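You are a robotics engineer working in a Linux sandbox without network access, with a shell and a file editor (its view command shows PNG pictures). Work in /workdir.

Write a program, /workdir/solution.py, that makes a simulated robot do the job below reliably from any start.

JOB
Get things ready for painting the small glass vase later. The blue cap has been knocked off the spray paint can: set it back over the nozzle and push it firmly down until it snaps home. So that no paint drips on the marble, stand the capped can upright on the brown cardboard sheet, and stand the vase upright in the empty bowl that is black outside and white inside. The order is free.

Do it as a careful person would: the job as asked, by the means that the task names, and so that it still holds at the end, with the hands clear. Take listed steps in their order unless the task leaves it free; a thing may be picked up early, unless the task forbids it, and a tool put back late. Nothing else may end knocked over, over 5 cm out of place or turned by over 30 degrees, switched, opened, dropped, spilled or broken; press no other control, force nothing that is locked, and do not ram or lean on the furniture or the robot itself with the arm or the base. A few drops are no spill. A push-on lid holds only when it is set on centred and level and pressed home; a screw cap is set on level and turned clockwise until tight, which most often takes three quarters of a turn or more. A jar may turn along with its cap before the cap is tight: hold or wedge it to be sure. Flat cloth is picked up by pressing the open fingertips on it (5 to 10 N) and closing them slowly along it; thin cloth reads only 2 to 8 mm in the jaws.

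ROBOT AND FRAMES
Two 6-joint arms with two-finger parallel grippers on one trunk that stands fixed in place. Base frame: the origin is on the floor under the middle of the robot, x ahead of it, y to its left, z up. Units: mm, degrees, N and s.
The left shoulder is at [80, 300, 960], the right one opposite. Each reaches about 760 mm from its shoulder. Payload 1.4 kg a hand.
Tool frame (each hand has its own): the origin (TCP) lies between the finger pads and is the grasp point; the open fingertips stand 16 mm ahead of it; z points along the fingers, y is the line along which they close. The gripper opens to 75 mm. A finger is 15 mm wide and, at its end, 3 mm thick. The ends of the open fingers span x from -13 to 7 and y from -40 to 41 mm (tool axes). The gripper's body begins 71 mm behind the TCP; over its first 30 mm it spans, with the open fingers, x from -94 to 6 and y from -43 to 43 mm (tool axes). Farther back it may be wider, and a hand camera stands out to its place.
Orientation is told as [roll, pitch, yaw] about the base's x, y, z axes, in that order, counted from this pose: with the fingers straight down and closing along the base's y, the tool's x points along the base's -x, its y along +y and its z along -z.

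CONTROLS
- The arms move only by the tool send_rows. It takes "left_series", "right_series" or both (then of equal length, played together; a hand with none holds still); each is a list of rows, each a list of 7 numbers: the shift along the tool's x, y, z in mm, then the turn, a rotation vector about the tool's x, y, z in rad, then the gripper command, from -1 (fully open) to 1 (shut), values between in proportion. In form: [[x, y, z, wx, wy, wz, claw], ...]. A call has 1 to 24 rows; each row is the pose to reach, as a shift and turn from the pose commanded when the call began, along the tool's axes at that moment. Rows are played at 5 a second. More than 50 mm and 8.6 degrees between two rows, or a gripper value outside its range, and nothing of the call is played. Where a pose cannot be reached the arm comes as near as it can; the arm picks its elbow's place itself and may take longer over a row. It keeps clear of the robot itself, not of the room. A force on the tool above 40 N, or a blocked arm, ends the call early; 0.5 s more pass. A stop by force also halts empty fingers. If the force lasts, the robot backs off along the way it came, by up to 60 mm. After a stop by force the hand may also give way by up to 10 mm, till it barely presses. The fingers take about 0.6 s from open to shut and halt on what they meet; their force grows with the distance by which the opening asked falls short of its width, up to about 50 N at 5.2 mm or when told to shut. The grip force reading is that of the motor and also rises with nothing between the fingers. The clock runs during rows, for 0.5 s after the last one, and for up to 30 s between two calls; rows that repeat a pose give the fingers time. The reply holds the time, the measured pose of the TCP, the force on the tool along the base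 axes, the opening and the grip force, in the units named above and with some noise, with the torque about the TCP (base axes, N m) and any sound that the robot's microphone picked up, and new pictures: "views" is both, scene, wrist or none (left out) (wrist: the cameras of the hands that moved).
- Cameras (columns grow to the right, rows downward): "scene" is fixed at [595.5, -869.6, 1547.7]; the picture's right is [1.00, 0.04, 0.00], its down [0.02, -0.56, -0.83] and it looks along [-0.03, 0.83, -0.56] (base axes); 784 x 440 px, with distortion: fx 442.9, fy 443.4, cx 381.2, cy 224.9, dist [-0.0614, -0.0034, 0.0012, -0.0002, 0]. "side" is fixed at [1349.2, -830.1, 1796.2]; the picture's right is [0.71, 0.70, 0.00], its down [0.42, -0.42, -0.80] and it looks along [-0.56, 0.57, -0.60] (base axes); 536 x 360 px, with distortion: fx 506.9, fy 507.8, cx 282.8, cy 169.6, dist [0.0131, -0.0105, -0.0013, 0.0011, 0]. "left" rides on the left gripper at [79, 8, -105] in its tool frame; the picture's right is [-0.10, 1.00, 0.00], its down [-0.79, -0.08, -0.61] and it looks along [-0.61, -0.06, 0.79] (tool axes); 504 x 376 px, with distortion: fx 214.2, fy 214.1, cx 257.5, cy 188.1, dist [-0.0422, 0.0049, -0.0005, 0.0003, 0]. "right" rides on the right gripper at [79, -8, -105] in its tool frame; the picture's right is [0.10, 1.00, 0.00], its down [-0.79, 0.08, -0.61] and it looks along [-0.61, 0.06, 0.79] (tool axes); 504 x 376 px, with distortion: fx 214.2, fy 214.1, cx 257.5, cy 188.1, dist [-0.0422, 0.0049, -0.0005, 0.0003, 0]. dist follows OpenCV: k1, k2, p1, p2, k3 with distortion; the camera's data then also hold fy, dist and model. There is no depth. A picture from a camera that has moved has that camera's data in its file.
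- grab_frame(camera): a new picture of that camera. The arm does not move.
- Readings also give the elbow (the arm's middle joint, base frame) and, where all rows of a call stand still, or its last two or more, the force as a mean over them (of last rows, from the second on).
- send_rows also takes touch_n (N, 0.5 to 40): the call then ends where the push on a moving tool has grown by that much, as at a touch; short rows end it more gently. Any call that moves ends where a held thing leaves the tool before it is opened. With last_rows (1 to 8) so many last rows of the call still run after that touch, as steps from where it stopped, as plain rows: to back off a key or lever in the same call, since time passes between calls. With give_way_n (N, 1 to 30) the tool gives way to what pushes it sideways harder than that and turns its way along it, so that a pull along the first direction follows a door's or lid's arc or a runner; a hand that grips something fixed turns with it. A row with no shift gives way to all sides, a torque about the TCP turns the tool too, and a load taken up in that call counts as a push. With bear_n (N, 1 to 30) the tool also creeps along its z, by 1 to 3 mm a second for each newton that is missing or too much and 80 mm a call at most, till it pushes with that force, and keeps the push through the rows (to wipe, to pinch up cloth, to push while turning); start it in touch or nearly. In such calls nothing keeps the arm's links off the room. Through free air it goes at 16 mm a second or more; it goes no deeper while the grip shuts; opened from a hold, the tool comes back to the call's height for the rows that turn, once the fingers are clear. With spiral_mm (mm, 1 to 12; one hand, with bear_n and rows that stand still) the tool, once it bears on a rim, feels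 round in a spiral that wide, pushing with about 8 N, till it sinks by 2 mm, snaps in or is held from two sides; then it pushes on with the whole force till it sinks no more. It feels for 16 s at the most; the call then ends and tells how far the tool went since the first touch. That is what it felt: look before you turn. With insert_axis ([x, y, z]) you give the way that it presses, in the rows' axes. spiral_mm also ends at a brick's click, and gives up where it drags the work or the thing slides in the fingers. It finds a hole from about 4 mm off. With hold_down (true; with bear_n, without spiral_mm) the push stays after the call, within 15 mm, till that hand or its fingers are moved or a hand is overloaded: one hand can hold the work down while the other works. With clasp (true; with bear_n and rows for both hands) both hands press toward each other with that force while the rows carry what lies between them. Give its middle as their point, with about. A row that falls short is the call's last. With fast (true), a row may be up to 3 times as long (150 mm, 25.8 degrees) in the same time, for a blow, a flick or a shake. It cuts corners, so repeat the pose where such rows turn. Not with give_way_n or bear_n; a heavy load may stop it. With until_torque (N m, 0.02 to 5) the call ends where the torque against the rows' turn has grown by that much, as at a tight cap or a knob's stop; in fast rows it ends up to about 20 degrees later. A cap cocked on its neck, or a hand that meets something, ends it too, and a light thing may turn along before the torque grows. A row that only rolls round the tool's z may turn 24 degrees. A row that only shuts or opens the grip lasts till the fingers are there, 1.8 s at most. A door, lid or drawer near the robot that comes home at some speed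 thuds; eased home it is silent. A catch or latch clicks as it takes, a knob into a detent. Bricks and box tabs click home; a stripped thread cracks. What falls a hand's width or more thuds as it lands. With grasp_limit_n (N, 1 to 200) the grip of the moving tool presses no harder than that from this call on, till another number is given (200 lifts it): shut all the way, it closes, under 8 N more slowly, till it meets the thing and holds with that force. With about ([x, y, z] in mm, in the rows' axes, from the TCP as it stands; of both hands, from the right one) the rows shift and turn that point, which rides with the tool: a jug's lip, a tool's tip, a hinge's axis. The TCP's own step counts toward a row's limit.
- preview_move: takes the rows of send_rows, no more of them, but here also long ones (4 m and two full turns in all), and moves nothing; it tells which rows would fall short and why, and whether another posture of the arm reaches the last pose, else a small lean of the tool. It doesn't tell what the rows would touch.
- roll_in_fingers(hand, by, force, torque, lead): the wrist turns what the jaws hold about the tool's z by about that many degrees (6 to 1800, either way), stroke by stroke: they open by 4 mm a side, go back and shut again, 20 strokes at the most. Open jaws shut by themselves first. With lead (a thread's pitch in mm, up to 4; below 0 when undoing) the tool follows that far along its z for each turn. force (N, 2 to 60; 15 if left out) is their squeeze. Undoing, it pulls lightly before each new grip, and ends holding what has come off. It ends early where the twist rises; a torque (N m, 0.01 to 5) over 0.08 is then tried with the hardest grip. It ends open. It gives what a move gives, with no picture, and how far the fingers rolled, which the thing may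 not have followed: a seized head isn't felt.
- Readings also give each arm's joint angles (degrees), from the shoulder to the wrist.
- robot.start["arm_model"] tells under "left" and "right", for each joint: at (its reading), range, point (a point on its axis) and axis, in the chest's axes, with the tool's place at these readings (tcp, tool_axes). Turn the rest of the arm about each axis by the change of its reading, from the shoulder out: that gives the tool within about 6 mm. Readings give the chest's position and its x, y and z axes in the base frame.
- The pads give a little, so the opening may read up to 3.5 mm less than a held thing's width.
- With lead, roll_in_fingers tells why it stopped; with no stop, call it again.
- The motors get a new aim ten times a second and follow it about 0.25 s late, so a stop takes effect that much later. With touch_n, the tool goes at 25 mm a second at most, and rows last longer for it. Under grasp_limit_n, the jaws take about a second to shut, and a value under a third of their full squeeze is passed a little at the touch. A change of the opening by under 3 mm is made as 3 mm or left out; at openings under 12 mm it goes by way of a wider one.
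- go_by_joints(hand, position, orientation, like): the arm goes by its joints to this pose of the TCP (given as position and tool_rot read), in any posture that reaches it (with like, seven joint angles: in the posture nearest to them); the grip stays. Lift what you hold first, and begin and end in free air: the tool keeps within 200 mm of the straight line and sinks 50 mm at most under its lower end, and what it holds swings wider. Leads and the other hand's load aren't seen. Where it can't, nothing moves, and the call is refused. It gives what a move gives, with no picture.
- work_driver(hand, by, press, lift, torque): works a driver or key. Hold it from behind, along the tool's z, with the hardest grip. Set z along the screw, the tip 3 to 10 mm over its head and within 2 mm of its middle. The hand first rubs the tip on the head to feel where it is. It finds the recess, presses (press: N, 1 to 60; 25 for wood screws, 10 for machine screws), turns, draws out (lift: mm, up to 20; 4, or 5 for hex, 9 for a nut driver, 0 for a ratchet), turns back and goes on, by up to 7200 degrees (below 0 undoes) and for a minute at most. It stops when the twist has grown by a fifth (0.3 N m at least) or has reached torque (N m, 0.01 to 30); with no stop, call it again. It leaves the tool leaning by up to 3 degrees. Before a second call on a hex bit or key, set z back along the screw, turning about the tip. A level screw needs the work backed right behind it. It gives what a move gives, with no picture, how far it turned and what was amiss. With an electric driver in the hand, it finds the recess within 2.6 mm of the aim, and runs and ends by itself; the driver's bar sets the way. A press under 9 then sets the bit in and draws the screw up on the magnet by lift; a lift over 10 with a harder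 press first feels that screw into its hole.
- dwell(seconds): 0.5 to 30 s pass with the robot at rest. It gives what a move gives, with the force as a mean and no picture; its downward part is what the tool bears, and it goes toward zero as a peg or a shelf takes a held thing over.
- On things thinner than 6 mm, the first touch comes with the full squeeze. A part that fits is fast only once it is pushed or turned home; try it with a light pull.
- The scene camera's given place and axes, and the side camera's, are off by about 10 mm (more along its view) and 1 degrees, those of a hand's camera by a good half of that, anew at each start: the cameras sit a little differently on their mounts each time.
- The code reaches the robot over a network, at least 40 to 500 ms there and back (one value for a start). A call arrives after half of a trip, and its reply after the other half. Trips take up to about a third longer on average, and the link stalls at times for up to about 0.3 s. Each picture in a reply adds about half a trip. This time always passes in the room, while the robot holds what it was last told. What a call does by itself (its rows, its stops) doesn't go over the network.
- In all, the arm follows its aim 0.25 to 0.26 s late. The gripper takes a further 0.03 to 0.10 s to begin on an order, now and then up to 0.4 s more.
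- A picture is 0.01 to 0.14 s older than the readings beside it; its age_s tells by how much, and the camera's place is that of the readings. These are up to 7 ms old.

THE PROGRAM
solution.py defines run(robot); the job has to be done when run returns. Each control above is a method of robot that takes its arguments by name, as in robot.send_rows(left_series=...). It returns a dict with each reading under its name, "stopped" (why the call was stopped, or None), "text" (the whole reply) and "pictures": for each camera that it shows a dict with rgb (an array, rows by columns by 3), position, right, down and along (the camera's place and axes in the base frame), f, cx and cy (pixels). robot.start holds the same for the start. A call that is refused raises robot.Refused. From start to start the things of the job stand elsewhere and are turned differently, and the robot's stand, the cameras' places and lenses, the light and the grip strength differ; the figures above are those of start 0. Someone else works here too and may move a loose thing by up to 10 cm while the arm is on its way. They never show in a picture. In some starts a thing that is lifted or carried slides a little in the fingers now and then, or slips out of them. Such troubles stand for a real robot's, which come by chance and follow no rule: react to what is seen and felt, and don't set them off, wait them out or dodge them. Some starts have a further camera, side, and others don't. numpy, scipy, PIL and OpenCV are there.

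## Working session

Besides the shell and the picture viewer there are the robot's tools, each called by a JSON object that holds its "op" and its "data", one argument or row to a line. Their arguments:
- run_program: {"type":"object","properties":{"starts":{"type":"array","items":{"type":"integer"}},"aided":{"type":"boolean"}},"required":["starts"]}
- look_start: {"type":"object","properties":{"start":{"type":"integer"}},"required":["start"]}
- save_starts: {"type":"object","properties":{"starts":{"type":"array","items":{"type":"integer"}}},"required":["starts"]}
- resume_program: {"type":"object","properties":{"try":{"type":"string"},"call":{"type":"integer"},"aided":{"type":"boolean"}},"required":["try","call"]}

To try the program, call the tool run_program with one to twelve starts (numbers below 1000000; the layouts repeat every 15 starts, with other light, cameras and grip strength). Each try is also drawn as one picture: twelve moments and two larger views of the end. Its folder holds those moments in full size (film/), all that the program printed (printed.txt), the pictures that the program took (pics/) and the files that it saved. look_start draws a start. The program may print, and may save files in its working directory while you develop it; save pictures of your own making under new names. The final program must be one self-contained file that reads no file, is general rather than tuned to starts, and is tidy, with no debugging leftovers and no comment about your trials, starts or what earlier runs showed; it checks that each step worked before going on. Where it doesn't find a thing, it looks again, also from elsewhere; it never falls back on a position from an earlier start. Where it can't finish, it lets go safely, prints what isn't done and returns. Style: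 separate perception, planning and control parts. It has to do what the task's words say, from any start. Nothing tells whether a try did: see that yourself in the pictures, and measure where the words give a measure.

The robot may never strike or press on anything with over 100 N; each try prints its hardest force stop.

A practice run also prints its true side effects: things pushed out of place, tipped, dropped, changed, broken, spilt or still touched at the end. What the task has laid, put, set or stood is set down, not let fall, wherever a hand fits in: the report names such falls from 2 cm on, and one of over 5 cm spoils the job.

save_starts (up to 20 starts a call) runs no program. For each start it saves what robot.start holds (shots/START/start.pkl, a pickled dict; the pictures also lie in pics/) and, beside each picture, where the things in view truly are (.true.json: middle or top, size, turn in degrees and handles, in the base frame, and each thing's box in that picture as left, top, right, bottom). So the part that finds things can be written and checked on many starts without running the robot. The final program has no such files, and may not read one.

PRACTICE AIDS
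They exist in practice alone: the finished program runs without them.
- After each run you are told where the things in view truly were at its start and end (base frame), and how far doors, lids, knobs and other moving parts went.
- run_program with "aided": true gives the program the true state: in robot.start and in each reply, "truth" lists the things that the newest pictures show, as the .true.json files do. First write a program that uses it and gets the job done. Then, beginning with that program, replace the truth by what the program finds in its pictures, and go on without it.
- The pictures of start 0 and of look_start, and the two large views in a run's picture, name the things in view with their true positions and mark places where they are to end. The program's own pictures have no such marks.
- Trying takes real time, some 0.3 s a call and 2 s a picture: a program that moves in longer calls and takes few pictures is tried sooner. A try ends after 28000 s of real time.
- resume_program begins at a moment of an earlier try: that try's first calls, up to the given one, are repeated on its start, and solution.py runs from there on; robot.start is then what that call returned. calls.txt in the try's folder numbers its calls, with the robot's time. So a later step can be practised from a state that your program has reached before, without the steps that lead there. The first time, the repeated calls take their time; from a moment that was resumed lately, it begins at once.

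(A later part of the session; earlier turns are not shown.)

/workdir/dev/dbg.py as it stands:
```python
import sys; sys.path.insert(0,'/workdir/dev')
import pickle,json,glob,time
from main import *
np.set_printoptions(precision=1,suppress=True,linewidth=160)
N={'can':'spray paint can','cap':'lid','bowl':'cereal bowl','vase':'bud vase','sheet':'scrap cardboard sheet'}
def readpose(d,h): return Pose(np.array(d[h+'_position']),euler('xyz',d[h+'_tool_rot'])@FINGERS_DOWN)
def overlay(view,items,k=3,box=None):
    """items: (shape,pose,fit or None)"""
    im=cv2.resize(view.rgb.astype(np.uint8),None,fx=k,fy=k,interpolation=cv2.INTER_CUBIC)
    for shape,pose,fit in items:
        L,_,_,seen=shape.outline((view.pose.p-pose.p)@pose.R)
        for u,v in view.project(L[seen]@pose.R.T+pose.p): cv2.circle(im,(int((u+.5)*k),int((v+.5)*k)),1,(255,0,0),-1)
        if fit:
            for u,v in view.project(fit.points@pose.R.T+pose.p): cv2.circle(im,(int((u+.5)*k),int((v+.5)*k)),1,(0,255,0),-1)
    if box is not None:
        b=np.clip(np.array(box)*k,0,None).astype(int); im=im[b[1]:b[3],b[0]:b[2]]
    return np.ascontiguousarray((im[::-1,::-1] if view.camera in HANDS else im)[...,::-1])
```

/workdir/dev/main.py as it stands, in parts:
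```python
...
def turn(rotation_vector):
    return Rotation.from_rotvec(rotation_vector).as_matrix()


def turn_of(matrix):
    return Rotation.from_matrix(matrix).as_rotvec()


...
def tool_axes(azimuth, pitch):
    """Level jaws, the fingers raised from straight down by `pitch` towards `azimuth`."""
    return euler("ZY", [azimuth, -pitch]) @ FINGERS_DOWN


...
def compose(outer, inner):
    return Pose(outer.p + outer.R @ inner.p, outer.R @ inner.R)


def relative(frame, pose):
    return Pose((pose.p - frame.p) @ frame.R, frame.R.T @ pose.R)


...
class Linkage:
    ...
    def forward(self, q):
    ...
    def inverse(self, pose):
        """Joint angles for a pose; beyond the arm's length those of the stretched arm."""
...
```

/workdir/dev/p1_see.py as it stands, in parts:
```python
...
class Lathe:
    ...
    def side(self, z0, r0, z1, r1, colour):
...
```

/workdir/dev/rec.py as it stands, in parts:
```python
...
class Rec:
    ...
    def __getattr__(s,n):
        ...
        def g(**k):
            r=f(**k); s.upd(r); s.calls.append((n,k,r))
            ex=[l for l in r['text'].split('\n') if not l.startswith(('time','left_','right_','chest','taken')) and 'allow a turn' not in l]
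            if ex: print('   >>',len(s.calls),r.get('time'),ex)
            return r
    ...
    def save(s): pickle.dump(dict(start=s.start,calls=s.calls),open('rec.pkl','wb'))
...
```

```bash
cd /workdir; cat > dev/t9.py <<'E'
import sys; sys.path.insert(0,'/workdir/dev')
from rec import *
d=pickle.load(open(sys.argv[1]+'/rec.pkl','rb'))
h=sys.argv[4] if len(sys.argv)>4 else 'right'
cmd=readpose(d['start'],h)
for i,(n,k,r) in enumerate(d['calls']):
    if n=='send_rows' and h+'_series' in k:
        row=np.array(k[h+'_series'][-1]); cmd=compose(cmd,Pose(row[:3],turn(row[3:6])))
    if h+'_position' not in r: continue
    m=readpose(r,h)
    if r['stopped']: cmd=m
    if i>=int(sys.argv[2]) and i<int(sys.argv[3]):
        q=np.array(r[h+'_joint angles'])[[0,1,3,4,5,6]]
        print(i+1,n[:4],len(k.get(h+'_series',[])),r['time'],'meas',m.p,'cmd-meas',cmd.p-m.p,'dq',LINKAGE[h].inverse(cmd)-LINKAGE[h].inverse(m),'F',np.array(r[h+'_contact_force']),r['stopped'] and r['stopped'][:40] or '')
E
python dev/t9.py runs/006_start2 0 200 | cut -c1-200 | tail -75
```

```text
1 send 0 1.8 meas [ 308.6 -300.   884.9] cmd-meas [ 0.  -0.1  0. ] dq [-0. -0.  0. -0. -0. -0.] F [ 0.5 -0.2  0.2] 
2 send 0 3.7 meas [ 308.6 -300.   884.9] cmd-meas [ 0.  -0.1  0. ] dq [-0. -0.  0. -0. -0. -0.] F [-0.1  0.4 -0.2] 
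3 send 0 6.1 meas [ 308.6 -300.   884.9] cmd-meas [ 0.  -0.1  0. ] dq [-0. -0.  0. -0. -0. -0.] F [-0.5  0.3 -0.3] 
4 dwel 0 7.3 meas [ 308.6 -300.   884.9] cmd-meas [ 0.  -0.1  0. ] dq [-0. -0.  0. -0. -0. -0.] F [-0.2 -0.1  0. ] 
6 send 0 9.4 meas [ 308.6 -300.   884.9] cmd-meas [ 0.  -0.1  0. ] dq [-0. -0.  0. -0. -0. -0.] F [ 0.2 -1.  -0.2] 
7 dwel 0 10.5 meas [ 308.6 -300.   884.9] cmd-meas [ 0.  -0.1  0. ] dq [-0. -0.  0. -0. -0. -0.] F [-0.3  0.7  0.6] 
9 send 0 12.6 meas [ 308.6 -300.   884.9] cmd-meas [ 0.  -0.1  0. ] dq [-0. -0.  0. -0. -0. -0.] F [-0.5  0.1 -0.1] 
10 dwel 0 13.7 meas [ 308.6 -300.   884.9] cmd-meas [ 0.  -0.1  0. ] dq [-0. -0.  0. -0. -0. -0.] F [-0.3 -0.4  0.1] 
12 send 0 16.0 meas [ 308.6 -300.   884.9] cmd-meas [ 0.  -0.1  0. ] dq [-0. -0.  0. -0. -0. -0.] F [-0.3  0.6  0. ] 
13 dwel 0 17.1 meas [ 308.6 -300.   884.9] cmd-meas [ 0.  -0.1  0. ] dq [-0. -0.  0. -0. -0. -0.] F [-0.4 -0.2  0.1] 
15 send 6 19.2 meas [ 308.  -300.1 1007.6] cmd-meas [0.6 0.  2.4] dq [-0.1 -0.5 -0.1 -0.1 -0.1  0. ] F [ 0.6 -0.7 -0.1] 
16 send 6 21.1 meas [ 311.1 -300.4 1137.5] cmd-meas [-2.1  0.2  4.9] dq [ 0.1 -0.2 -1.   0.7  0.1  0.2] F [-1.3  0.3 -3. ] 
17 send 9 23.5 meas [ 367.6 -298.6 1224.8] cmd-meas [-0.4 -1.4  0.6] dq [-0.5 -0.5  0.6 -0.7 -0.4 -0.1] F [ 2.2 -0.7  3.5] 
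18 dwel 0 24.6 meas [ 367.6 -298.8 1224.8] cmd-meas [-0.4 -1.2  0.6] dq [-0.4 -0.5  0.6 -0.7 -0.3 -0.1] F [ 1.7 -1.1  2.5] 
20 send 6 26.8 meas [ 379.1 -217.4 1160.3] cmd-meas [-0.1  1.6  0.4] dq [ 0.2  0.5 -0.7  0.7 -0.3 -0.3] F [-1.3 -0.9 -3.8] 
21 dwel 0 27.9 meas [ 379.2 -217.5 1160.4] cmd-meas [-0.2  1.7  0.3] dq [ 0.2  0.6 -0.8  0.8 -0.2 -0.2] F [-0.7 -1.2 -3.2] 
23 send 6 30.0 meas [ 307.1 -127.2 1170.1] cmd-meas [-2.3  0.3  0.6] dq [ 0.2  0.2 -0.6  0.8 -0.3 -0.3] F [-0.5 -2.8 -2.3] 
24 dwel 0 31.1 meas [ 306.9 -126.8 1170.1] cmd-meas [-2.1 -0.1  0.6] dq [ 0.1  0.2 -0.6  0.8 -0.3 -0.2] F [-1.5 -2.1 -3.6] 
26 send 7 33.4 meas [ 306.4 -263.  1143.7] cmd-meas [ 0.  -2.4 -2.7] dq [-0.4 -0.1  0.6 -0.2  0.1 -0.2] F [0.7 1.5 1. ] 
27 dwel 0 34.5 meas [ 306.4 -263.  1143.7] cmd-meas [ 0.  -2.4 -2.7] dq [-0.4 -0.1  0.6 -0.2  0.1 -0.2] F [0.2 1.6 2. ] 
31 send 10 68.0 meas [ 432.8 -171.5 1123.5] cmd-meas [ 0.1  1.7 -2.3] dq [ 0.1  0.1  0.4 -0.4 -0.4 -0.1] F [3.1 0.3 2.1] 
32 dwel 0 69.1 meas [ 432.8 -171.4 1123.1] cmd-meas [ 0.1  1.6 -1.9] dq [ 0.1  0.1  0.3 -0.3 -0.3 -0.1] F [ 0.1 -0.1  2.1] 
34 send 7 71.6 meas [ 481.  -151.1 1057.8] cmd-meas [ 1.1  0.9 -3.6] dq [-0.   0.5  0.4 -0.8 -0.2 -0. ] F [-0.5 -1.3  2.1] 
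35 send 1 72.4 meas [ 482.6 -151.3 1056. ] cmd-meas [ 0.8 -0.1 -3.4] dq [-0.1  0.4  0.2 -0.4 -0.2  0. ] F [ 0.3 -0.7  1.4] 
36 send 1 73.3 meas [ 481.9 -152.5 1053.8] cmd-meas [ 1.2  0.2 -1. ] dq [-0.   0.4 -0.3  0.1  0.   0.1] F [3.7 1.1 2.8] 
37 send 1 74.1 meas [ 482.3 -152.9 1053.7] cmd-meas [1.2 0.9 1.5] dq [ 0.   0.3 -0.6  0.4 -0.   0.2] F [-1.8  1.1 -0.5] 
38 send 1 75.0 meas [ 482.  -152.5 1053.5] cmd-meas [1.5 1.1 4.2] dq [ 0.1  0.1 -0.9  0.6  0.   0.3] F [-2.2 -0.5 -1.7] 
39 dwel 0 76.1 meas [ 482.  -152.5 1053.6] cmd-meas [1.5 1.1 4.1] dq [ 0.1  0.2 -0.9  0.6  0.   0.3] F [-2.5 -1.  -2.3] 
41 send 5 78.1 meas [ 525.7 -139.2 1037.9] cmd-meas [2.8 0.4 2.6] dq [-0.   0.3 -0.2 -0.9  0.1  0.2] F [-3.7 -1.5 -0.5] 
42 send 1 79.0 meas [ 529.3 -138.1 1043.5] cmd-meas [ 0.4 -1.4 -4.6] dq [-0.2  0.3  0.5 -0.5  0.   0.1] F [0.4 0.6 0.4] 
43 send 1 79.8 meas [ 528.6 -138.9 1039.3] cmd-meas [-1.2 -2.5 -7.6] dq [-0.3  0.3  0.7  0.  -0.1 -0. ] F [-0.7 -0.1  2.5] 
44 send 1 80.7 meas [ 527.4 -139.9 1035.9] cmd-meas [-1.7 -2.5 -7.2] dq [-0.2  0.2  0.5  0.4 -0.1 -0.1] F [0.4 0.6 1.4] 
45 dwel 0 81.8 meas [ 527.4 -140.  1035.8] cmd-meas [-1.7 -2.4 -7.1] dq [-0.2  0.2  0.5  0.5 -0.1 -0.1] F [0.6 0.1 1.5] 
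47 send 3 83.4 meas [ 553.4 -133.6 1033.1] cmd-meas [ 1.1 -1.  -4.4] dq [-0.1  0.6 -0.1  0.2 -0.  -0.1] F [-5.  -0.5 -1.6] 
48 send 1 84.2 meas [ 555.7 -131.6 1033.7] cmd-meas [ 1.7 -1.5 -1.8] dq [-0.2  0.4 -0.1 -0.2 -0.1 -0.1] F [0.  0.3 0.8] 
49 send 1 85.1 meas [ 556.2 -132.9 1034.2] cmd-meas [ 1.7 -0.8  0.4] dq [-0.2  0.2 -0.1 -0.4 -0.1  0.1] F [-0.3  0.4  1. ] 
50 send 1 85.9 meas [ 556.4 -132.8 1034.5] cmd-meas [ 1.6 -0.1  2.3] dq [-0.1  0.1 -0.2 -0.4 -0.2  0.1] F [-1.3 -0.6  1.2] 
51 send 1 86.8 meas [ 556.3 -131.6 1035.2] cmd-meas [ 1.5 -0.6  3.4] dq [-0.2 -0.1 -0.2 -0.4 -0.2  0.1] F [-0.6  0.5 -1.4] 
52 dwel 0 88.0 meas [ 556.4 -131.6 1035.2] cmd-meas [ 1.4 -0.6  3.4] dq [-0.2 -0.1 -0.2 -0.4 -0.2  0.1] F [-0.8  0.2 -1.6] 
54 send 5 89.9 meas [ 604.  -116.9 1046.1] cmd-meas [ 2.   0.2 -5.4] dq [-0.1  0.8 -0.1 -0.3 -0.3  0. ] F [-7.3 -0.6 -2.1] 
55 send 1 90.8 meas [ 604.3 -114.7 1038.4] cmd-meas [ 2.3 -1.1 -7.2] dq [-0.3  0.9 -0.1 -0.2 -0.3  0. ] F [ 1.3 -0.1 -0.3] 
56 send 1 91.6 meas [ 605.3 -116.5 1035.8] cmd-meas [ 1.7 -0.6 -6.3] dq [-0.2  0.8 -0.1 -0.1 -0.2  0. ] F [-1.6  0.5  0.6] 
57 send 1 92.5 meas [ 605.2 -116.3 1035.8] cmd-meas [ 1.2 -0.4 -5.4] dq [-0.1  0.6 -0.1  0.  -0.2  0. ] F [-2.3 -0.4  0.4] 
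58 send 1 93.3 meas [ 605.1 -116.2 1036. ] cmd-meas [ 0.7 -0.2 -4.7] dq [-0.1  0.5 -0.   0.1 -0.2 -0. ] F [ 0.3 -0.2  0.2] 
59 dwel 0 94.5 meas [ 605.1 -116.2 1035.9] cmd-meas [ 0.7 -0.2 -4.6] dq [-0.1  0.5 -0.1  0.1 -0.2 -0. ] F [-0.3 -0.3  0.2] 
61 send 6 97.0 meas [ 604.4 -116.  1034.7] cmd-meas [ 1.4 -0.4 -3.4] dq [-0.1  0.5 -0.2  0.  -0.1 -0. ] F [-0.1 -0.6  1.5] 
62 dwel 0 98.1 meas [ 604.4 -116.  1034.7] cmd-meas [ 1.4 -0.4 -3.4] dq [-0.1  0.5 -0.2 -0.  -0.2 -0. ] F [0.3 0.  1. ] 
64 send 4 99.9 meas [ 601.2 -118.3 1035. ] cmd-meas [ 5.   2.  16.3] dq [-0.  -0.3 -1.1 -1.3 -0.2 -0. ] F [-5.9 -1.8 -4.5] 
65 send 1 100.8 meas [ 600.7 -118.3 1036. ] cmd-meas [ 8.1  4.1 35.1] dq [ 0.1 -1.1 -1.4 -3.5 -0.  -0. ] F [-7.8 -1.8 -5.8] 
66 send 1 101.6 meas [ 600.6 -116.4 1038.5] cmd-meas [10.3  4.  51.6] dq [ 0.1 -1.8 -1.5 -5.7  0.   0. ] F [-0.1  0.8 -4.8] 
67 send 1 103.0 meas [ 600.8 -116.8 1034.4] cmd-meas [0. 0. 0.] dq [0. 0. 0. 0. 0. 0.] F [-0.5 -1.1 -0.6] stopped in row 1 (right hand): the arm w
68 dwel 0 104.1 meas [ 600.7 -116.5 1034.4] cmd-meas [ 0.1 -0.3  0. ] dq [-0.   0.   0.  -0.  -0.1  0. ] F [-1.2 -0.5 -0.8] 
70 send 15 108.0 meas [ 569.1 -350.3 1038.7] cmd-meas [  0.3 -26.2  14.8] dq [-1.5 -0.7 -0.9 -0.6  3.5 -3.1] F [6.3 2.3 0.6] 
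71 send 3 109.3 meas [ 566.4 -377.9 1039.3] cmd-meas [  1.1 -23.2  31. ] dq [-1.1 -1.5 -1.5 -1.6  3.5 -3.4] F [ 0.8  3.9 -6. ] 
72 send 1 110.2 meas [ 565.5 -380.4 1040. ] cmd-meas [  4.1 -17.9  44.7] dq [-0.7 -2.  -2.1 -2.5  2.7 -3.3] F [ 1.   2.  -5.4] 
73 send 1 111.0 meas [ 564.2 -380.  1045.9] cmd-meas [  8.1 -13.   52.4] dq [-0.4 -1.8 -2.7 -3.6  2.  -2.7] F [ 3.8  1.1 -4.4] 
74 send 1 111.9 meas [ 567.6 -381.3 1052.8] cmd-meas [ 8.9 -7.4 53.5] dq [-0.3 -1.7 -3.  -3.6  0.7 -1.7] F [-1.7  1.  -6.4] 
75 send 1 112.7 meas [ 570.3 -382.4 1057.9] cmd-meas [ 6.8 -6.4 45.5] dq [-0.2 -1.5 -2.5 -3.   0.7 -1.5] F [-0.5  0.  -5.9] 
77 send 1 113.8 meas [ 571.  -383.2 1060.6] cmd-meas [ 6.6 -5.8 39.8] dq [-0.2 -1.2 -2.1 -2.9  0.7 -1.5] F [ 4.4 -0.1 -2.9] 
79 send 1 114.8 meas [ 572.5 -383.5 1062.6] cmd-meas [ 5.6 -5.6 34.9] dq [-0.3 -1.1 -1.8 -2.7  0.4 -1.5] F [ 0.5 -0.5 -3.1] 
81 send 1 115.9 meas [ 572.5 -383.9 1062.7] cmd-meas [ 6.  -5.3 31.8] dq [-0.2 -0.9 -1.4 -3.2  0.5 -1.4] F [ 1.  -0.2 -2.2] 
83 send 1 117.0 meas [ 572.6 -383.7 1061.5] cmd-meas [ 6.3 -5.6 30. ] dq [-0.2 -0.7 -1.5 -3.   0.4 -1.5] F [-0.1  0.6 -1.2] 
85 send 1 118.0 meas [ 572.9 -383.6 1059.1] cmd-meas [ 6.5 -5.8 29.5] dq [-0.3 -0.6 -1.5 -2.9  0.4 -1.4] F [ 0.2  0.3 -2. ] 
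87 send 1 119.1 meas [ 573.2 -384.2 1057. ] cmd-meas [ 6.6 -5.3 28.6] dq [-0.2 -0.6 -1.4 -3.1  0.5 -1.4] F [ 0.4 -0.4 -1.6] 
89 send 1 120.2 meas [ 573.7 -384.1 1053.4] cmd-meas [ 6.5 -5.5 29.2] dq [-0.3 -0.6 -1.4 -3.   0.3 -1.4] F [-0.8  0.5 -2.1] 
91 send 1 121.2 meas [ 575.5 -384.8 1049.1] cmd-meas [ 5.1 -4.9 30.6] dq [-0.2 -1.1 -1.3 -2.7  0.3 -1.4] F [-0.2  0.5 -0.5] 
93 send 1 122.3 meas [ 575.9 -384.3 1046.9] cmd-meas [ 5.1 -5.5 29.8] dq [-0.3 -1.  -1.2 -2.9  0.3 -1.5] F [ 0.1  0.3 -1.2] 
95 send 1 123.4 meas [ 576.1 -385.1 1044.8] cmd-meas [ 5.3 -4.8 28.9] dq [-0.2 -0.9 -1.  -3.1  0.4 -1.4] F [ 0.9  0.7 -1.2] 
97 send 1 124.5 meas [ 575.8 -385.  1043.3] cmd-meas [ 6.1 -5.1 27.4] dq [-0.2 -0.7 -1.  -3.2  0.4 -1.4] F [ 0.7  0.5 -0.4] 
99 send 4 126.3 meas [ 582.9 -386.6 1061.3] cmd-meas [-1.  -3.5  9.4] dq [-0.2 -0.7 -0.9  1.1  0.2 -1.4] F [-0.8  0.1 -2.4] 
100 send 8 128.6 meas [ 509.2 -374.7 1073.6] cmd-meas [-6.2 -1.9 -3. ] dq [-0.1 -1.1 -0.1  3.   0.3 -1.4] F [ 5.  -1.   2.2] 
101 dwel 0 129.7 meas [ 509.2 -374.5 1073.5] cmd-meas [-6.2 -2.1 -2.9] dq [-0.1 -1.1 -0.2  3.1  0.3 -1.4] F [3.3 0.5 1.3] 
103 send 6 131.8 meas [ 390.  -352.9 1146.7] cmd-meas [-4.1 -1.5  4.3] dq [-0.1  1.  -3.4  4.6  0.4 -0.9] F [ 0.6  0.2 -3.9] 
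```

```bash
cd /workdir; cat > dev/t10.py <<'E'
import sys; sys.path.insert(0,'/workdir/dev')
from rec import *
np.set_printoptions(precision=2,suppress=True,linewidth=180)
def jac(L,q):
    P=L.forward(q); J=np.zeros((6,6))
    for j in range(6):
        Q=L.forward(q+np.eye(6)[j]*0.01); J[:3,j]=(Q.p-P.p)/1000; J[3:,j]=turn_of(Q.R@P.R.T)
    return J/np.radians(0.01)
def table(run,h):
    d=pickle.load(open(run+'/rec.pkl','rb')); L=LINKAGE[h]
    cmd=readpose(d['start'],h); out=[]
    for i,(n,k,r) in enumerate(d['calls']):
        if n=='send_rows' and h+'_series' in k:
            row=np.array(k[h+'_series'][-1]); cmd=compose(cmd,Pose(row[:3],turn(row[3:6])))
        if h+'_position' not in r: continue
        m=readpose(r,h)
        if r['stopped']: cmd=m
        q=L.inverse(m); tau=jac(L,q).T@np.r_[r[h+'_contact_force'],r[h+'_moment']]
        out.append((i+1,q,L.inverse(cmd)-q,tau,np.array(r[h+'_joint angles'])[[0,1,3,4,5,6]]))
    return out
if __name__=='__main__':
    T=table('runs/006_start2','right')
    for i,q,dq,tau,qr in T:
        if i>14: print(i,'dq',dq,'tau',tau,'qerr',np.round(q-qr,1) if i%10==0 else '')
    for rng in((15,66),(68,200)):
        dq=np.radians([t[2] for t in T if rng[0]<=t[0]<=rng[1]]); tau=np.array([t[3] for t in T if rng[0]<=t[0]<=rng[1]])
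        for j in range(6):
            c=np.polyfit(dq[:,j],tau[:,j],1); print(j,c,np.std(tau[:,j]-np.polyval(c,dq[:,j])))
E
python dev/t10.py
```

```text
15 dq [-0.07 -0.45 -0.13 -0.12 -0.09  0.03] tau [-0.11  0.06 -0.09 -0.14  0.08 -0.09] qerr 
16 dq [ 0.07 -0.2  -1.02  0.72  0.1   0.18] tau [ 0.09  0.35  0.89  0.47 -0.06 -0.  ] qerr 
17 dq [-0.45 -0.5   0.64 -0.74 -0.39 -0.15] tau [-0.21 -0.37 -1.32 -0.95  0.11 -0.03] qerr 
18 dq [-0.38 -0.5   0.64 -0.74 -0.33 -0.13] tau [-0.27 -0.18 -0.89 -0.64  0.11 -0.05] qerr 
20 dq [ 0.17  0.49 -0.75  0.68 -0.27 -0.25] tau [-0.24  0.78  1.48  0.82  0.14  0.02] qerr [ 0.  -0.   0.1  0.   0.   0. ]
21 dq [ 0.2   0.56 -0.84  0.81 -0.24 -0.24] tau [-0.36  0.69  1.21  0.62  0.17  0.  ] qerr 
23 dq [ 0.16  0.2  -0.58  0.8  -0.31 -0.26] tau [-0.58  0.2   0.84  0.69  0.32 -0.11] qerr 
24 dq [ 0.08  0.18 -0.57  0.81 -0.3  -0.25] tau [-0.23  0.42  1.23  0.89  0.13 -0.06] qerr 
26 dq [-0.42 -0.06  0.63 -0.18  0.12 -0.23] tau [ 0.31 -0.06 -0.35 -0.29 -0.26  0.11] qerr 
27 dq [-0.42 -0.06  0.63 -0.18  0.12 -0.23] tau [ 0.36 -0.42 -0.65 -0.32 -0.25  0.1 ] qerr 
31 dq [ 0.07  0.14  0.35 -0.39 -0.43 -0.12] tau [-0.29 -0.19 -1.14 -0.7   0.14 -0.07] qerr 
32 dq [ 0.11  0.14  0.26 -0.3  -0.3  -0.07] tau [-0.08 -0.71 -0.92 -0.39  0.04  0.02] qerr 
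34 dq [-0.01  0.49  0.36 -0.78 -0.2  -0.02] tau [-0.45 -0.87 -0.72 -0.25  0.16 -0.06] qerr 
35 dq [-0.11  0.39  0.25 -0.41 -0.18  0.04] tau [-0.37 -0.57 -0.63 -0.28  0.15 -0.01] qerr 
36 dq [-0.03  0.36 -0.25  0.09  0.01  0.15] tau [-0.11 -0.75 -1.86 -0.95  0.07 -0.01] qerr 
37 dq [ 0.03  0.25 -0.62  0.43 -0.01  0.22] tau [ 0.68  0.08  0.45  0.25 -0.22  0.07] qerr 
38 dq [ 0.06  0.15 -0.95  0.64  0.04  0.31] tau [ 0.12  0.45  1.1   0.56 -0.06  0.01] qerr 
39 dq [ 0.06  0.15 -0.93  0.61  0.04  0.31] tau [-0.05  0.66  1.45  0.73  0.01  0.  ] qerr 
41 dq [-0.03  0.28 -0.2  -0.87  0.14  0.25] tau [-0.11 -0.01  1.04  0.63  0.05 -0.04] qerr 
42 dq [-0.18  0.34  0.48 -0.53  0.    0.05] tau [ 0.26 -0.06 -0.2  -0.07 -0.1  -0.01] qerr 
43 dq [-0.25  0.25  0.68  0.03 -0.09 -0.03] tau [ 0.07 -1.22 -1.   -0.45 -0.02 -0.02] qerr 
44 dq [-0.24  0.16  0.53  0.44 -0.09 -0.07] tau [ 0.23 -0.61 -0.74 -0.36 -0.07 -0.01] qerr 
45 dq [-0.22  0.16  0.51  0.46 -0.07 -0.06] tau [-0.07 -0.69 -0.82 -0.42  0.02  0.04] qerr 
47 dq [-0.15  0.55 -0.14  0.19 -0.04 -0.12] tau [ 0.53  0.35  1.56  0.81 -0.13  0.02] qerr 
48 dq [-0.23  0.36 -0.07 -0.22 -0.08 -0.1 ] tau [ 0.11 -0.34 -0.33 -0.13 -0.01  0.02] qerr 
49 dq [-0.18  0.23 -0.12 -0.37 -0.12  0.11] tau [ 0.23 -0.44 -0.35 -0.12 -0.08  0.08] qerr 
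50 dq [-0.14  0.09 -0.19 -0.39 -0.22  0.09] tau [-0.03 -0.61 -0.19 -0.   -0.03  0.  ] qerr [ 0.  -0.   0.1 -0.1  0.1  0. ]
51 dq [-0.19 -0.06 -0.18 -0.39 -0.22  0.07] tau [ 0.35  0.66  0.71  0.34 -0.1  -0.  ] qerr 
52 dq [-0.19 -0.08 -0.15 -0.39 -0.22  0.07] tau [ 0.24  0.76  0.87  0.43 -0.09  0.03] qerr 
54 dq [-0.12  0.77 -0.1  -0.33 -0.26  0.04] tau [ 1.01  0.5   2.08  1.18 -0.31  0.07] qerr 
55 dq [-0.27  0.91 -0.12 -0.17 -0.31  0.  ] tau [-0.29  0.25 -0.07 -0.07  0.07 -0.01] qerr 
56 dq [-0.18  0.76 -0.09 -0.08 -0.23  0.01] tau [ 0.54 -0.39  0.    0.07 -0.14  0.07] qerr 
57 dq [-0.12  0.61 -0.07  0.01 -0.19  0.  ] tau [ 0.19 -0.43  0.18  0.14 -0.06  0.01] qerr 
58 dq [-0.09  0.49 -0.04  0.07 -0.15 -0.01] tau [-0.16 -0.08 -0.12 -0.06  0.04  0.02] qerr 
59 dq [-0.09  0.49 -0.05  0.09 -0.15 -0.01] tau [-0.11 -0.13 -0.02  0.01  0.03 -0.01] qerr 
61 dq [-0.1   0.51 -0.19  0.   -0.07 -0.02] tau [-0.29 -0.73 -0.52 -0.17  0.07 -0.02] qerr 
62 dq [-0.14  0.51 -0.19 -0.   -0.2  -0.03] tau [-0.07 -0.41 -0.39 -0.13  0.03 -0.02] qerr 
64 dq [-0.01 -0.28 -1.06 -1.34 -0.16 -0.02] tau [ 0.07  1.82  2.92  1.51 -0.   -0.02] qerr 
65 dq [ 0.14 -1.07 -1.43 -3.48 -0.   -0.02] tau [ 0.42  2.37  3.8   1.99 -0.12  0.03] qerr 
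66 dq [ 0.06 -1.81 -1.51 -5.66  0.02  0.04] tau [ 0.47  2.66  2.18  1.   -0.15  0.04] qerr 
67 dq [0. 0. 0. 0. 0. 0.] tau [-0.49  0.32  0.47  0.28  0.13 -0.03] qerr 
68 dq [-0.05  0.    0.   -0.   -0.05  0.02] tau [-0.04  0.41  0.66  0.4   0.01 -0.01] qerr 
70 dq [-1.51 -0.67 -0.9  -0.59  3.46 -3.07] tau [ 1.42  0.37 -1.16 -0.63 -0.41  0.36] qerr [ 0.  -0.   0.1 -0.   0.1  0. ]
71 dq [-1.08 -1.49 -1.51 -1.57  3.55 -3.44] tau [ 2.05  2.91  2.66  1.21 -0.75  0.43] qerr 
72 dq [-0.73 -2.02 -2.15 -2.54  2.68 -3.31] tau [ 1.11  2.69  2.33  1.05 -0.47  0.39] qerr 
73 dq [-0.38 -1.83 -2.75 -3.6   2.04 -2.68] tau [ 0.81  2.57  1.5   0.63 -0.28  0.3 ] qerr 
74 dq [-0.28 -1.7  -2.99 -3.59  0.68 -1.72] tau [ 0.44  3.1   3.39  1.71 -0.21  0.09] qerr 
75 dq [-0.21 -1.54 -2.46 -2.97  0.73 -1.51] tau [ 0.02  2.93  2.87  1.39 -0.07  0.09] qerr 
77 dq [-0.16 -1.22 -2.14 -2.9   0.68 -1.47] tau [ 0.34  1.99  0.76  0.3  -0.14  0.08] qerr 
79 dq [-0.25 -1.09 -1.77 -2.69  0.4  -1.48] tau [-0.15  1.69  1.44  0.71 -0.    0.03] qerr 
81 dq [-0.2  -0.86 -1.4  -3.18  0.45 -1.45] tau [ 0.03  1.23  0.9   0.42 -0.06  0.05] qerr 
83 dq [-0.23 -0.66 -1.49 -2.99  0.42 -1.46] tau [ 0.31  0.73  0.74  0.43 -0.11  0.05] qerr 
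85 dq [-0.26 -0.61 -1.52 -2.92  0.39 -1.45] tau [ 0.21  1.03  0.92  0.44 -0.11  0.08] qerr 
87 dq [-0.19 -0.57 -1.36 -3.12  0.47 -1.43] tau [-0.16  0.87  0.7   0.34  0.04  0.03] qerr 
89 dq [-0.26 -0.64 -1.43 -2.97  0.29 -1.45] tau [ 0.22  1.05  1.2   0.63 -0.12  0.12] qerr 
91 dq [-0.21 -1.05 -1.27 -2.72  0.34 -1.43] tau [ 0.27  0.35  0.4   0.26 -0.12  0.08] qerr 
93 dq [-0.3  -1.   -1.15 -2.89  0.26 -1.46] tau [ 0.2   0.66  0.6   0.31 -0.1   0.06] qerr 
95 dq [-0.19 -0.95 -1.01 -3.09  0.36 -1.43] tau [ 0.44  0.73  0.48  0.25 -0.16  0.12] qerr 
97 dq [-0.2  -0.71 -1.04 -3.2   0.36 -1.44] tau [ 0.33  0.34  0.17  0.12 -0.12  0.08] qerr 
99 dq [-0.21 -0.73 -0.91  1.12  0.2  -1.42] tau [-0.04  1.32  1.44  0.8   0.02  0.06] qerr 
100 dq [-0.11 -1.08 -0.13  3.03  0.32 -1.41] tau [-0.06 -0.3  -1.72 -0.81  0.01  0.  ] qerr [ 0.   0.1  0.  -0.1  0.  -0. ]
101 dq [-0.15 -1.08 -0.16  3.06  0.28 -1.41] tau [ 0.51 -0.16 -1.03 -0.48 -0.21  0.09] qerr 
103 dq [-0.06  1.01 -3.41  4.57  0.39 -0.93] tau [ 0.08  1.2   1.64  0.66 -0.01 -0.02] qerr 
0 [-23.02   0.01] 0.3247171647853334
1 [-54.46   0.21] 0.6529195672025422
2 [-95.34  -0.01] 0.7163644618731844
3 [-9.72  0.11] 0.6091445719357523
4 [-26.49  -0.07] 0.11208935565815903
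5 [1.65 0.  ] 0.048040238487663554
0 [-76.55  -0.06] 0.27467697861679685
1 [-49.77   0.45] 0.8454754940181356
2 [-58.81  -0.59] 0.8351044503794893
3 [-5.86  0.29] 0.5342648045771834
4 [-9.06 -0.02] 0.08134842878424044
5 [-8.98 -0.15] 0.04278440369052383
```

```bash
cd /workdir; cat > dev/x1.py <<'E'
import sys; sys.path.insert(0,'/workdir/dev')
from rec import *
from t10 import jac
np.set_printoptions(precision=1,suppress=True,linewidth=180)
class T:
    """tracked command"""
    def __init__(s,rec,h):
        s.rec=rec; s.h=h; s.L=LINKAGE[h]; s.r=rec.start; s.cmd=s.meas; s.claw=-1
    @property
    def meas(s): return readpose(s.r,s.h)
    def show(s,tag):
        r=s.r; m=s.meas; h=s.h
        print(f'{tag:8s}',r['time'],'m',m.p,'d',s.cmd.p-m.p,'dq',s.L.inverse(s.cmd)-s.L.inverse(m),'F',np.array(r[h+'_contact_force']),(r['stopped'] or '')[:70])
    def send(s,poses,tag='',**o):
        rows=[]
        for P in poses:
            d=relative(s.cmd,P); rows.append([*map(float,np.r_[d.p,turn_of(d.R)]),s.claw])
        s.r=s.rec.send_rows(**{s.h+'_series':rows},**o)
        s.cmd=poses[-1]
        if tag: s.show(tag)
        if s.r['stopped']: s.cmd=s.meas
        return s.r
    def line(s,P,n,tag='',**o):
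        d=relative(s.cmd,P); w=turn_of(d.R)
        return s.send([compose(s.cmd,Pose(d.p*t,turn(w*t))) for t in np.arange(1,n+1)/n],tag,**o)
    def goto(s,P):
        rot=Rotation.from_matrix(P.R@FINGERS_DOWN).as_euler('xyz',degrees=True)
        s.r=s.rec.go_by_joints(hand=s.h,position=P.p.tolist(),orientation=rot.tolist()); s.cmd=P; s.show('goto')
def run(robot):
    rec=Rec(robot)
    try: go(rec)
    finally: rec.save()
def go(rec):
    a=T(rec,'left'); a.claw=1
    R=tool_axes(0,40); P=lambda z,x=540:Pose(np.array([x,320,z],float),R)
    a.line(Pose(np.array([310,300,1010.]),tool_axes(0,12)),6,'up'); a.line(P(1010),10,'over'); a.line(P(935),6,'low')
    for k in range(16):
        r=a.line(P(925-10*k),2,'step')
        if r['stopped']: break
    a.line(P(990),6,'up'); a.goto(P(1000)); a.line(P(935),6,'low')
    a.line(P(935-150),15,'long')
    a.line(P(990),8,'up'); a.goto(P(1000)); a.line(P(925),6,'low')
    for k in range(3):
        a.send([a.cmd]*15,'bear',bear_n=20,insert_axis=(R.T@-UP).tolist(),hold_down=True)
    a.line(P(1020),8,'up'); a.goto(P(1010))
E
sed -i "s/and 'allow a turn' not in l/and 'allow a turn' not in l and 'stops so far' not in l/" dev/rec.py; cp dev/x1.py solution.py
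```

```text
(no output)
```

{"op": "run_program", "data": {
  "starts": [2],
  "aided": true
}}

```text
start 2: the program ran to its end; ended at 44 s after 25 calls; force stops 2, the hardest at 49 N; side effects: none; picture: runs/007_start2/film.png
truly, at the start (base frame, mm): spray paint can middle [604.0, -118.0, 998.0], turned 162.0 degrees; spray card top [602.0, -376.0, 913.0], turned -179.0 degrees; bud vase middle [523.0, 183.0, 968.0], turned -102.0 degrees; cereal bowl middle [685.0, 194.0, 944.0], turned 51.0 degrees; scrap cardboard sheet middle [602.0, -376.0, 912.0], turned -179.0 degrees; lid middle [570.0, -20.0, 933.0], turned -90.0 degrees; spray button middle [604.0, -118.0, 1096.0], slid to -0.0 (shut 0.0, open 3.0); left pot cupboard door middle [502.0, 381.0, 484.0], turned to 0.0 degrees (shut 0.0, open 108.0)
truly, at the end (base frame, mm): spray paint can middle [604.0, -118.0, 998.0], turned 162.0 degrees; spray card top [602.0, -376.0, 913.0], turned -179.0 degrees; bud vase middle [523.0, 183.0, 968.0], turned -102.0 degrees; cereal bowl middle [685.0, 194.0, 944.0], turned 51.0 degrees; scrap cardboard sheet middle [602.0, -376.0, 912.0], turned -179.0 degrees; clay plant pot middle [830.0, 400.0, 969.0], turned -90.0 degrees; lid middle [570.0, -20.0, 933.0], turned -90.0 degrees; spray button middle [604.0, -118.0, 1096.0], slid to -0.0 (shut 0.0, open 3.0)
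truly, parts that move: spray button slides from 0 (shut) to 3 (open) mm: -0 at the start, -0 to -0 on the way, -0 at the end; left pot cupboard door turns from 0 (shut) to 108 (open) degrees: 0 at the start, 0 to 0 on the way, 0 at the end
0.2] d [ -0.5   1.1 -35.2] dq [-0.1  4.   1.7 -3.3 -0.1 -0.2] F [-6.   0.  14.9] 
step     12.8 m [540.6 319.3 919.6] d [ -0.6   0.7 -44.6] dq [-0.1  5.   2.5 -4.9 -0.1 -0.3] F [-11.1  -0.4  18.4] 
step     13.8 m [540.6 319.1 919.1] d [ -0.6   0.9 -54.1] dq [-0.1  6.3  2.6 -5.8 -0.1 -0.3] F [-15.3  -0.9  22.7] 
step     14.8 m [540.2 319.  914. ] d [ -0.2   1.  -59. ] dq [-0.1  7.   2.8 -6.7 -0.1 -0.3] F [-18.5  -0.5  24.7] 
step     15.9 m [540.4 319.  913.5] d [ -0.4   1.  -68.5] dq [-0.1  8.2  3.3 -8.1  0.  -0.3] F [-22.4  -1.   29. ] 
   >> 13 17.0 ['stopped in row 2 (left hand): the force on the tool passed its limit at 45 N (the readings are from after the stop); the commanded pose is now the measured one']
step     17.0 m [537.7 317.9 921.2] d [  2.3   2.1 -86.2] dq [  0.1  10.6   4.2 -11.4   0.8  -0.3] F [0.5 0.1 2.1] stopped in row 2 (left hand): the force on the tool passed its limit a
up       18.8 m [539.7 320.3 977.7] d [ 0.3 -0.3 12.3] dq [ 0.  -0.1 -2.7  2.8 -0.1 -0.1] F [-5.1 -0.5 -2.7] 
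goto     19.8 m [540.1 320.2 996.3] d [-0.1 -0.2  3.7] dq [ 0.  -0.2 -0.5  0.5 -0.  -0.1] F [-0.7 -0.5 -2.5] 
low      21.6 m [540.7 320.  941.5] d [-0.7  0.  -6.5] dq [-0.   0.6  0.4 -0.4 -0.1 -0.1] F [4.3 0.9 3.9] 
   >> 17 24.4 ['stopped in row 11 (left hand): the force on the tool passed its limit at 49 N (the readings are from after the stop); the commanded pose is now the measured one']
long     24.4 m [537.6 319.  920.9] d [   2.4    1.  -135.9] dq [ -0.1  17.8   6.2 -19.9   0.1  -0.1] F [-0.2  0.9  1.3] stopped in row 11 (left hand): the force on the tool passed its limit 
up       26.6 m [541.3 319.4 983.5] d [-1.3  0.6  6.5] dq [-0.1  0.3 -2.3  2.8 -0.  -0.1] F [-3.6  0.2 -2.1] 
goto     27.5 m [539.1 319.8 996.7] d [0.9 0.2 3.3] dq [-0.   0.2 -1.   0.8 -0.1 -0.1] F [-6.3  0.4 -3.8] 
low      29.4 m [540.6 320.2 931.2] d [-0.6 -0.2 -6.2] dq [ 0.   0.7  0.2 -0.1 -0.  -0.1] F [ 1.  -1.2  2.4] 
bear     33.1 m [540.4 320.1 919.3] d [-0.4 -0.1  5.7] dq [ 0.   1.4 -4.9  6.5  0.  -0.1] F [-11.9  -0.5  18.8] 
bear     36.9 m [540.4 320.4 918.9] d [-0.4 -0.4  6.1] dq [ 0.1  1.6 -5.4  7.3 -0.  -0.1] F [-14.7  -0.3  21.8] 
bear     40.5 m [540.4 320.5 918.8] d [-0.4 -0.5  6.2] dq [ 0.1  1.6 -5.5  7.3  0.  -0.1] F [-15.4  -0.1  21.8] 
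up       42.8 m [539.4 319.5 951.3] d [ 0.6  0.5 68.7] dq [ -0.   -1.2 -13.6  13.9   0.   -0.2] F [-0.9 -0.7 -2.6] 
goto     43.7 m [ 539.7  319.6 1002. ] d [0.3 0.4 8. ] dq [-0.  -0.5 -0.8  0.6  0.1 -0.1] F [-5.8 -0.5 -4.5]
```

```bash
cd /workdir; cat runs/007_start2/printed.txt | cut -c1-200 | head -16; python - <<'E'
import pickle
d=pickle.load(open('runs/007_start2/rec.pkl','rb'))
for i in (11,20,21): print(d['calls'][i][2]['text'][:900]); print()
E
```

```text
up       1.8 m [ 308.6  299.9 1008.2] d [1.4 0.1 1.8] dq [ 0.  -0.1 -0.3 -0.1  0.1  0. ] F [ 1.8  0.9 -2. ] 
over     4.6 m [ 536.   317.1 1010. ] d [4.  2.9 0. ] dq [-0.4  0.4 -0.3 -0.7 -0.3 -0.4] F [-8.4 -0.3 -3.7] 
low      6.4 m [538.8 318.8 940.9] d [ 1.2  1.2 -5.9] dq [-0.2  0.8  0.  -0.5 -0.2 -0.3] F [ 0.7 -0.1  2. ] 
step     7.5 m [540.3 318.9 932.1] d [-0.3  1.1 -7.1] dq [-0.2  0.7  0.5 -0.6 -0.2 -0.3] F [ 1.  -0.2  2.7] 
step     8.5 m [540.5 319.1 922. ] d [-0.5  0.9 -7. ] dq [-0.2  0.7  0.5 -0.6 -0.2 -0.3] F [-0.1 -0.5  4.7] 
step     9.6 m [540.6 319.3 921.5] d [ -0.6   0.7 -16.5] dq [-0.1  1.4  1.5 -2.3 -0.1 -0.2] F [-1.5 -0.7  7.5] 
step     10.6 m [540.6 318.6 920.6] d [ -0.6   1.4 -25.6] dq [-0.2  2.7  1.5 -2.6 -0.1 -0.3] F [-4.  -0.6 11.8] 
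step     11.7 m [540.5 318.9 920.2] d [ -0.5   1.1 -35.2] dq [-0.1  4.   1.7 -3.3 -0.1 -0.2] F [-6.   0.  14.9] 
step     12.8 m [540.6 319.3 919.6] d [ -0.6   0.7 -44.6] dq [-0.1  5.   2.5 -4.9 -0.1 -0.3] F [-11.1  -0.4  18.4] 
step     13.8 m [540.6 319.1 919.1] d [ -0.6   0.9 -54.1] dq [-0.1  6.3  2.6 -5.8 -0.1 -0.3] F [-15.3  -0.9  22.7] 
step     14.8 m [540.2 319.  914. ] d [ -0.2   1.  -59. ] dq [-0.1  7.   2.8 -6.7 -0.1 -0.3] F [-18.5  -0.5  24.7] 
step     15.9 m [540.4 319.  913.5] d [ -0.4   1.  -68.5] dq [-0.1  8.2  3.3 -8.1  0.  -0.3] F [-22.4  -1.   29. ] 
   >> 13 17.0 ['stopped in row 2 (left hand): the force on the tool passed its limit at 45 N (the readings are from after the stop); the commanded pose is now the measured one']
step     17.0 m [537.7 317.9 921.2] d [  2.3   2.1 -86.2] dq [  0.1  10.6   4.2 -11.4   0.8  -0.3] F [0.5 0.1 2.1] stopped in row 2 (left hand): the force on the tool passed its limit a
up       18.8 m [539.7 320.3 977.7] d [ 0.3 -0.3 12.3] dq [ 0.  -0.1 -2.7  2.8 -0.1 -0.1] F [-5.1 -0.5 -2.7] 
goto     19.8 m [540.1 320.2 996.3] d [-0.1 -0.2  3.7] dq [ 0.  -0.2 -0.5  0.5 -0.  -0.1] F [-0.7 -0.5 -2.5] 
time: 15.9
left_position: [540.4, 319.0, 913.5]
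left_tool_rot: [-0.1, -43.4, 0.2]
left_contact_force: [-22.4, -1.0, 29.0]
left_moment: [0.03, -0.05, 0.04]
left_opening: 0.0
left_grip_force: 39.6
left_joint angles: [-2.8, 20.3, 0.0, 104.1, 12.2, 88.1, -1.9]
left_elbow: [172.0, 305.1, 1207.9]
right_position: [308.7, -300.0, 884.9]
right_tool_rot: [-0.3, -0.7, 0.6]
right_contact_force: [-0.2, 0.0, -0.2]
right_moment: [-0.02, 0.03, 0.0]
right_opening: 75.0
right_grip_force: 0.0
right_joint angles: [0.3, 7.9, 0.0, 118.2, 53.2, 90.3, -0.3]
right_elbow: [116.0, -300.1, 1222.1]
left joints allow a turn about the tool's z of: [120.0, -120.0]
chest position: [-1.4, -0.4, 959.7]
chest axes: [[1.0, 0.0, 0.0012], [0.0, 1.0, 0.0003], [-0.0012, -0.0003, 1.0]]

time: 33.1
left_position: [540.4, 320.1, 919.3]
left_tool_rot: [0.1, -43.0, 0.0]
left_contact_force: [-11.9, -0.5, 18.8]
left_mean force: [-6.37, -0.03, 14.57]
left_still pressing with: 20
left_moment: [0.0, 0.17, 0.01]
left_opening: 0.0
left_grip_force: 0.0
left_joint angles: [-2.8, 20.2, 0.0, 102.7, 14.2, 88.2, -2.0]
left_elbow: [170.9, 304.9, 1208.3]
right_position: [308.7, -300.0, 884.9]
right_tool_rot: [-0.3, -0.7, 0.6]
right_contact_force: [-0.2, 0.3, -0.4]
right_mean force: [-0.07, 0.12, 0.08]
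right_moment: [0.01, -0.04, 0.01]
right_opening: 75.0
right_grip_force: 0.0
right_joint angles: [0.3, 7.9, 0.0, 118.2, 53.2, 90.3, -0.3]
right_elbow: [116.0, -300.1, 1222.1]
left joints allow a turn about the tool's z of: [120.0, -120.0]
chest position: [-0.8, -0.0, 960.1]
chest axes: [[1.0, 0.0, 0.0008], [0.0, 1.0, 0.0002], [-0.0008, -0.0002, 1.0]]
stops so far: 2, the hardest at 49 N

time: 36.9
left_position: [540.4, 320.4, 918.9]
left_tool_rot: [0.1, -43.4, 0.1]
left_contact_force: [-14.7, -0.3, 21.8]
left_mean force: [-14.17, -0.6, 21.45]
left_still pressing with: 20
left_moment: [0.01, 0.12, 0.03]
left_opening: 0.0
left_grip_force: 0.0
left_joint angles: [-2.9, 20.0, 0.0, 103.3, 13.4, 88.2, -2.0]
left_elbow: [169.9, 305.0, 1208.0]
right_position: [308.7, -300.0, 884.9]
right_tool_rot: [-0.3, -0.7, 0.6]
right_contact_force: [0.4, 1.3, -0.1]
right_mean force: [-0.06, 0.02, -0.01]
right_moment: [0.0, -0.02, 0.02]
right_opening: 75.0
right_grip_force: 0.1
right_joint angles: [0.3, 7.9, 0.0, 118.2, 53.2, 90.3, -0.3]
right_elbow: [116.0, -300.1, 1222.1]
left joints allow a turn about the tool's z of: [120.0, -120.0]
chest position: [-0.9, -0.0, 960.1]
chest axes: [[1.0, 0.0, 0.0009], [0.0, 1.0, 0.0002], [-0.0009, -0.0002, 1.0]]
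stops so far: 2, the hardest at 49 N
```

```bash
cd /workdir; python - <<'E'
import json,glob,numpy as np
for s in range(15):
    T={}
    for f in glob.glob(f'shots/{s}/pics/*.true.json')+glob.glob(f'shots/{s}/*.true.json'):
        d=json.load(open(f))
        for t in (d if isinstance(d,list) else d.get('things',d.get('truth'))): T[t['name']]=t
    g=lambda n:(np.array(T[n].get('centre',T[n].get('top'))[:2]).astype(int).tolist() if n in T else None)
    can=np.array(g('spray paint can'))
    print(s,'can',g('spray paint can'),'r',int(np.hypot(*(can-[60,-300]))),int(np.hypot(*(can-[60,300]))),'cap',g('lid'),'vase',g('bud vase'),'bowl',g('cereal bowl'),'sheet',g('scrap cardboard sheet'),T['scrap cardboard sheet']['yaw'],'side' if glob.glob(f'shots/{s}/pics/*side.png') else '')
E
```

```text
0 can [724, -92] r 695 771 cap [620, -20] vase [530, 47] bowl [770, 229] sheet [655, -349] -175.0 side
1 can [493, -118] r 469 601 cap [570, -20] vase [488, 81] bowl [696, 52] sheet [645, -345] 0.0 side
2 can [604, -118] r 573 686 cap [570, -20] vase [523, 183] bowl [685, 194] sheet [602, -376] -179.0 side
3 can [624, -171] r 578 734 cap [620, -70] vase [564, 101] bowl [723, 60] sheet [702, -400] -3.0 side
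4 can [531, -155] r 492 654 cap [470, -20] vase [561, 76] bowl [548, 254] sheet [545, -345] 0.0 side
5 can [505, -114] r 482 607 cap [570, -20] vase [520, 191] bowl [671, 164] sheet [645, -345] 0.0 side
6 can [549, -117] r 522 642 cap [520, -20] vase [633, 61] bowl [561, 250] sheet [595, -345] 0.0 side
7 can [558, -64] r 551 616 cap [620, 30] vase [534, 220] bowl [711, 260] sheet [713, -317] -178.0 side
8 can [550, -112] r 524 640 cap [620, -20] vase [596, 207] bowl [751, 143] sheet [648, -348] 178.0 side
9 can [617, -141] r 579 710 cap [570, -20] vase [496, 183] bowl [710, 104] sheet [575, -385] 87.0 side
10 can [669, -108] r 638 733 cap [570, -20] vase [558, 185] bowl [709, 83] sheet [645, -345] 0.0 side
11 can [563, 25] r 598 573 cap [420, 130] vase [389, 234] bowl [546, 240] sheet [483, -223] -3.0 side
12 can [596, -76] r 580 654 cap [470, -20] vase [437, 223] bowl [617, 157] sheet [545, -345] 0.0 side
13 can [706, -121] r 670 771 cap [620, -20] vase [545, 136] bowl [722, 181] sheet [720, -361] -5.0 side
14 can [605, -62] r 594 654 cap [520, 30] vase [431, 201] bowl [653, 143] sheet [581, -315] -179.0 side
```

```bash
cd /workdir; cat > dev/x2.py <<'E'
import sys; sys.path.insert(0,'/workdir/dev')
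from x1 import *
K=np.array([80,80,80,10,10,10.])
def run(robot):
    rec=Rec(robot)
    try: go(rec)
    finally: rec.save()
def go(rec):
    a=T(rec,'left'); a.claw=1; L=a.L
    def lag(): print('      rot lag',np.degrees(np.linalg.norm(turn_of(a.cmd.R.T@a.meas.R))).round(1),'pos lag',np.linalg.norm(a.cmd.p-a.meas.p).round(1))
    R=tool_axes(0,40); P=lambda z,x=540:Pose(np.array([x,320,z],float),R)
    a.line(Pose(np.array([310,300,1010.]),tool_axes(0,12)),6); a.line(P(1010),10); a.line(P(935),6); a.line(P(915),4,'touch')
    q=L.inverse(a.meas); J=jac(L,q)
    for F in range(2,30,1):
        r=a.send([L.forward(q-np.degrees(J[2]*F/K))],f'F{F}'); lag()
        if r['stopped']: break
    a.line(P(990),6); a.goto(P(1000)); a.line(P(935),6); a.line(P(915),4,'touch')
    q=L.inverse(a.meas); J=jac(L,q)
    r=a.send([L.forward(q-np.degrees(J[2]*F/K)) for F in list(range(2,22,2))+[20]*3],'ramp20'); lag()
    a.line(P(990),8); a.goto(P(1000)); a.line(P(935),6); a.line(P(915),4,'touch')
    q=L.inverse(a.meas); J=jac(L,q)
    r=a.send([L.forward(q-np.degrees(J[2]*F/K)) for F in list(range(2,22,2))+[20]*3],'ramp20 give',bear_n=20,insert_axis=(a.cmd.R.T@-UP).tolist()); lag()
    a.line(P(1020),10,'up'); a.goto(P(1010))
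E
cp dev/x2.py solution.py
```

```text
(no output)
```

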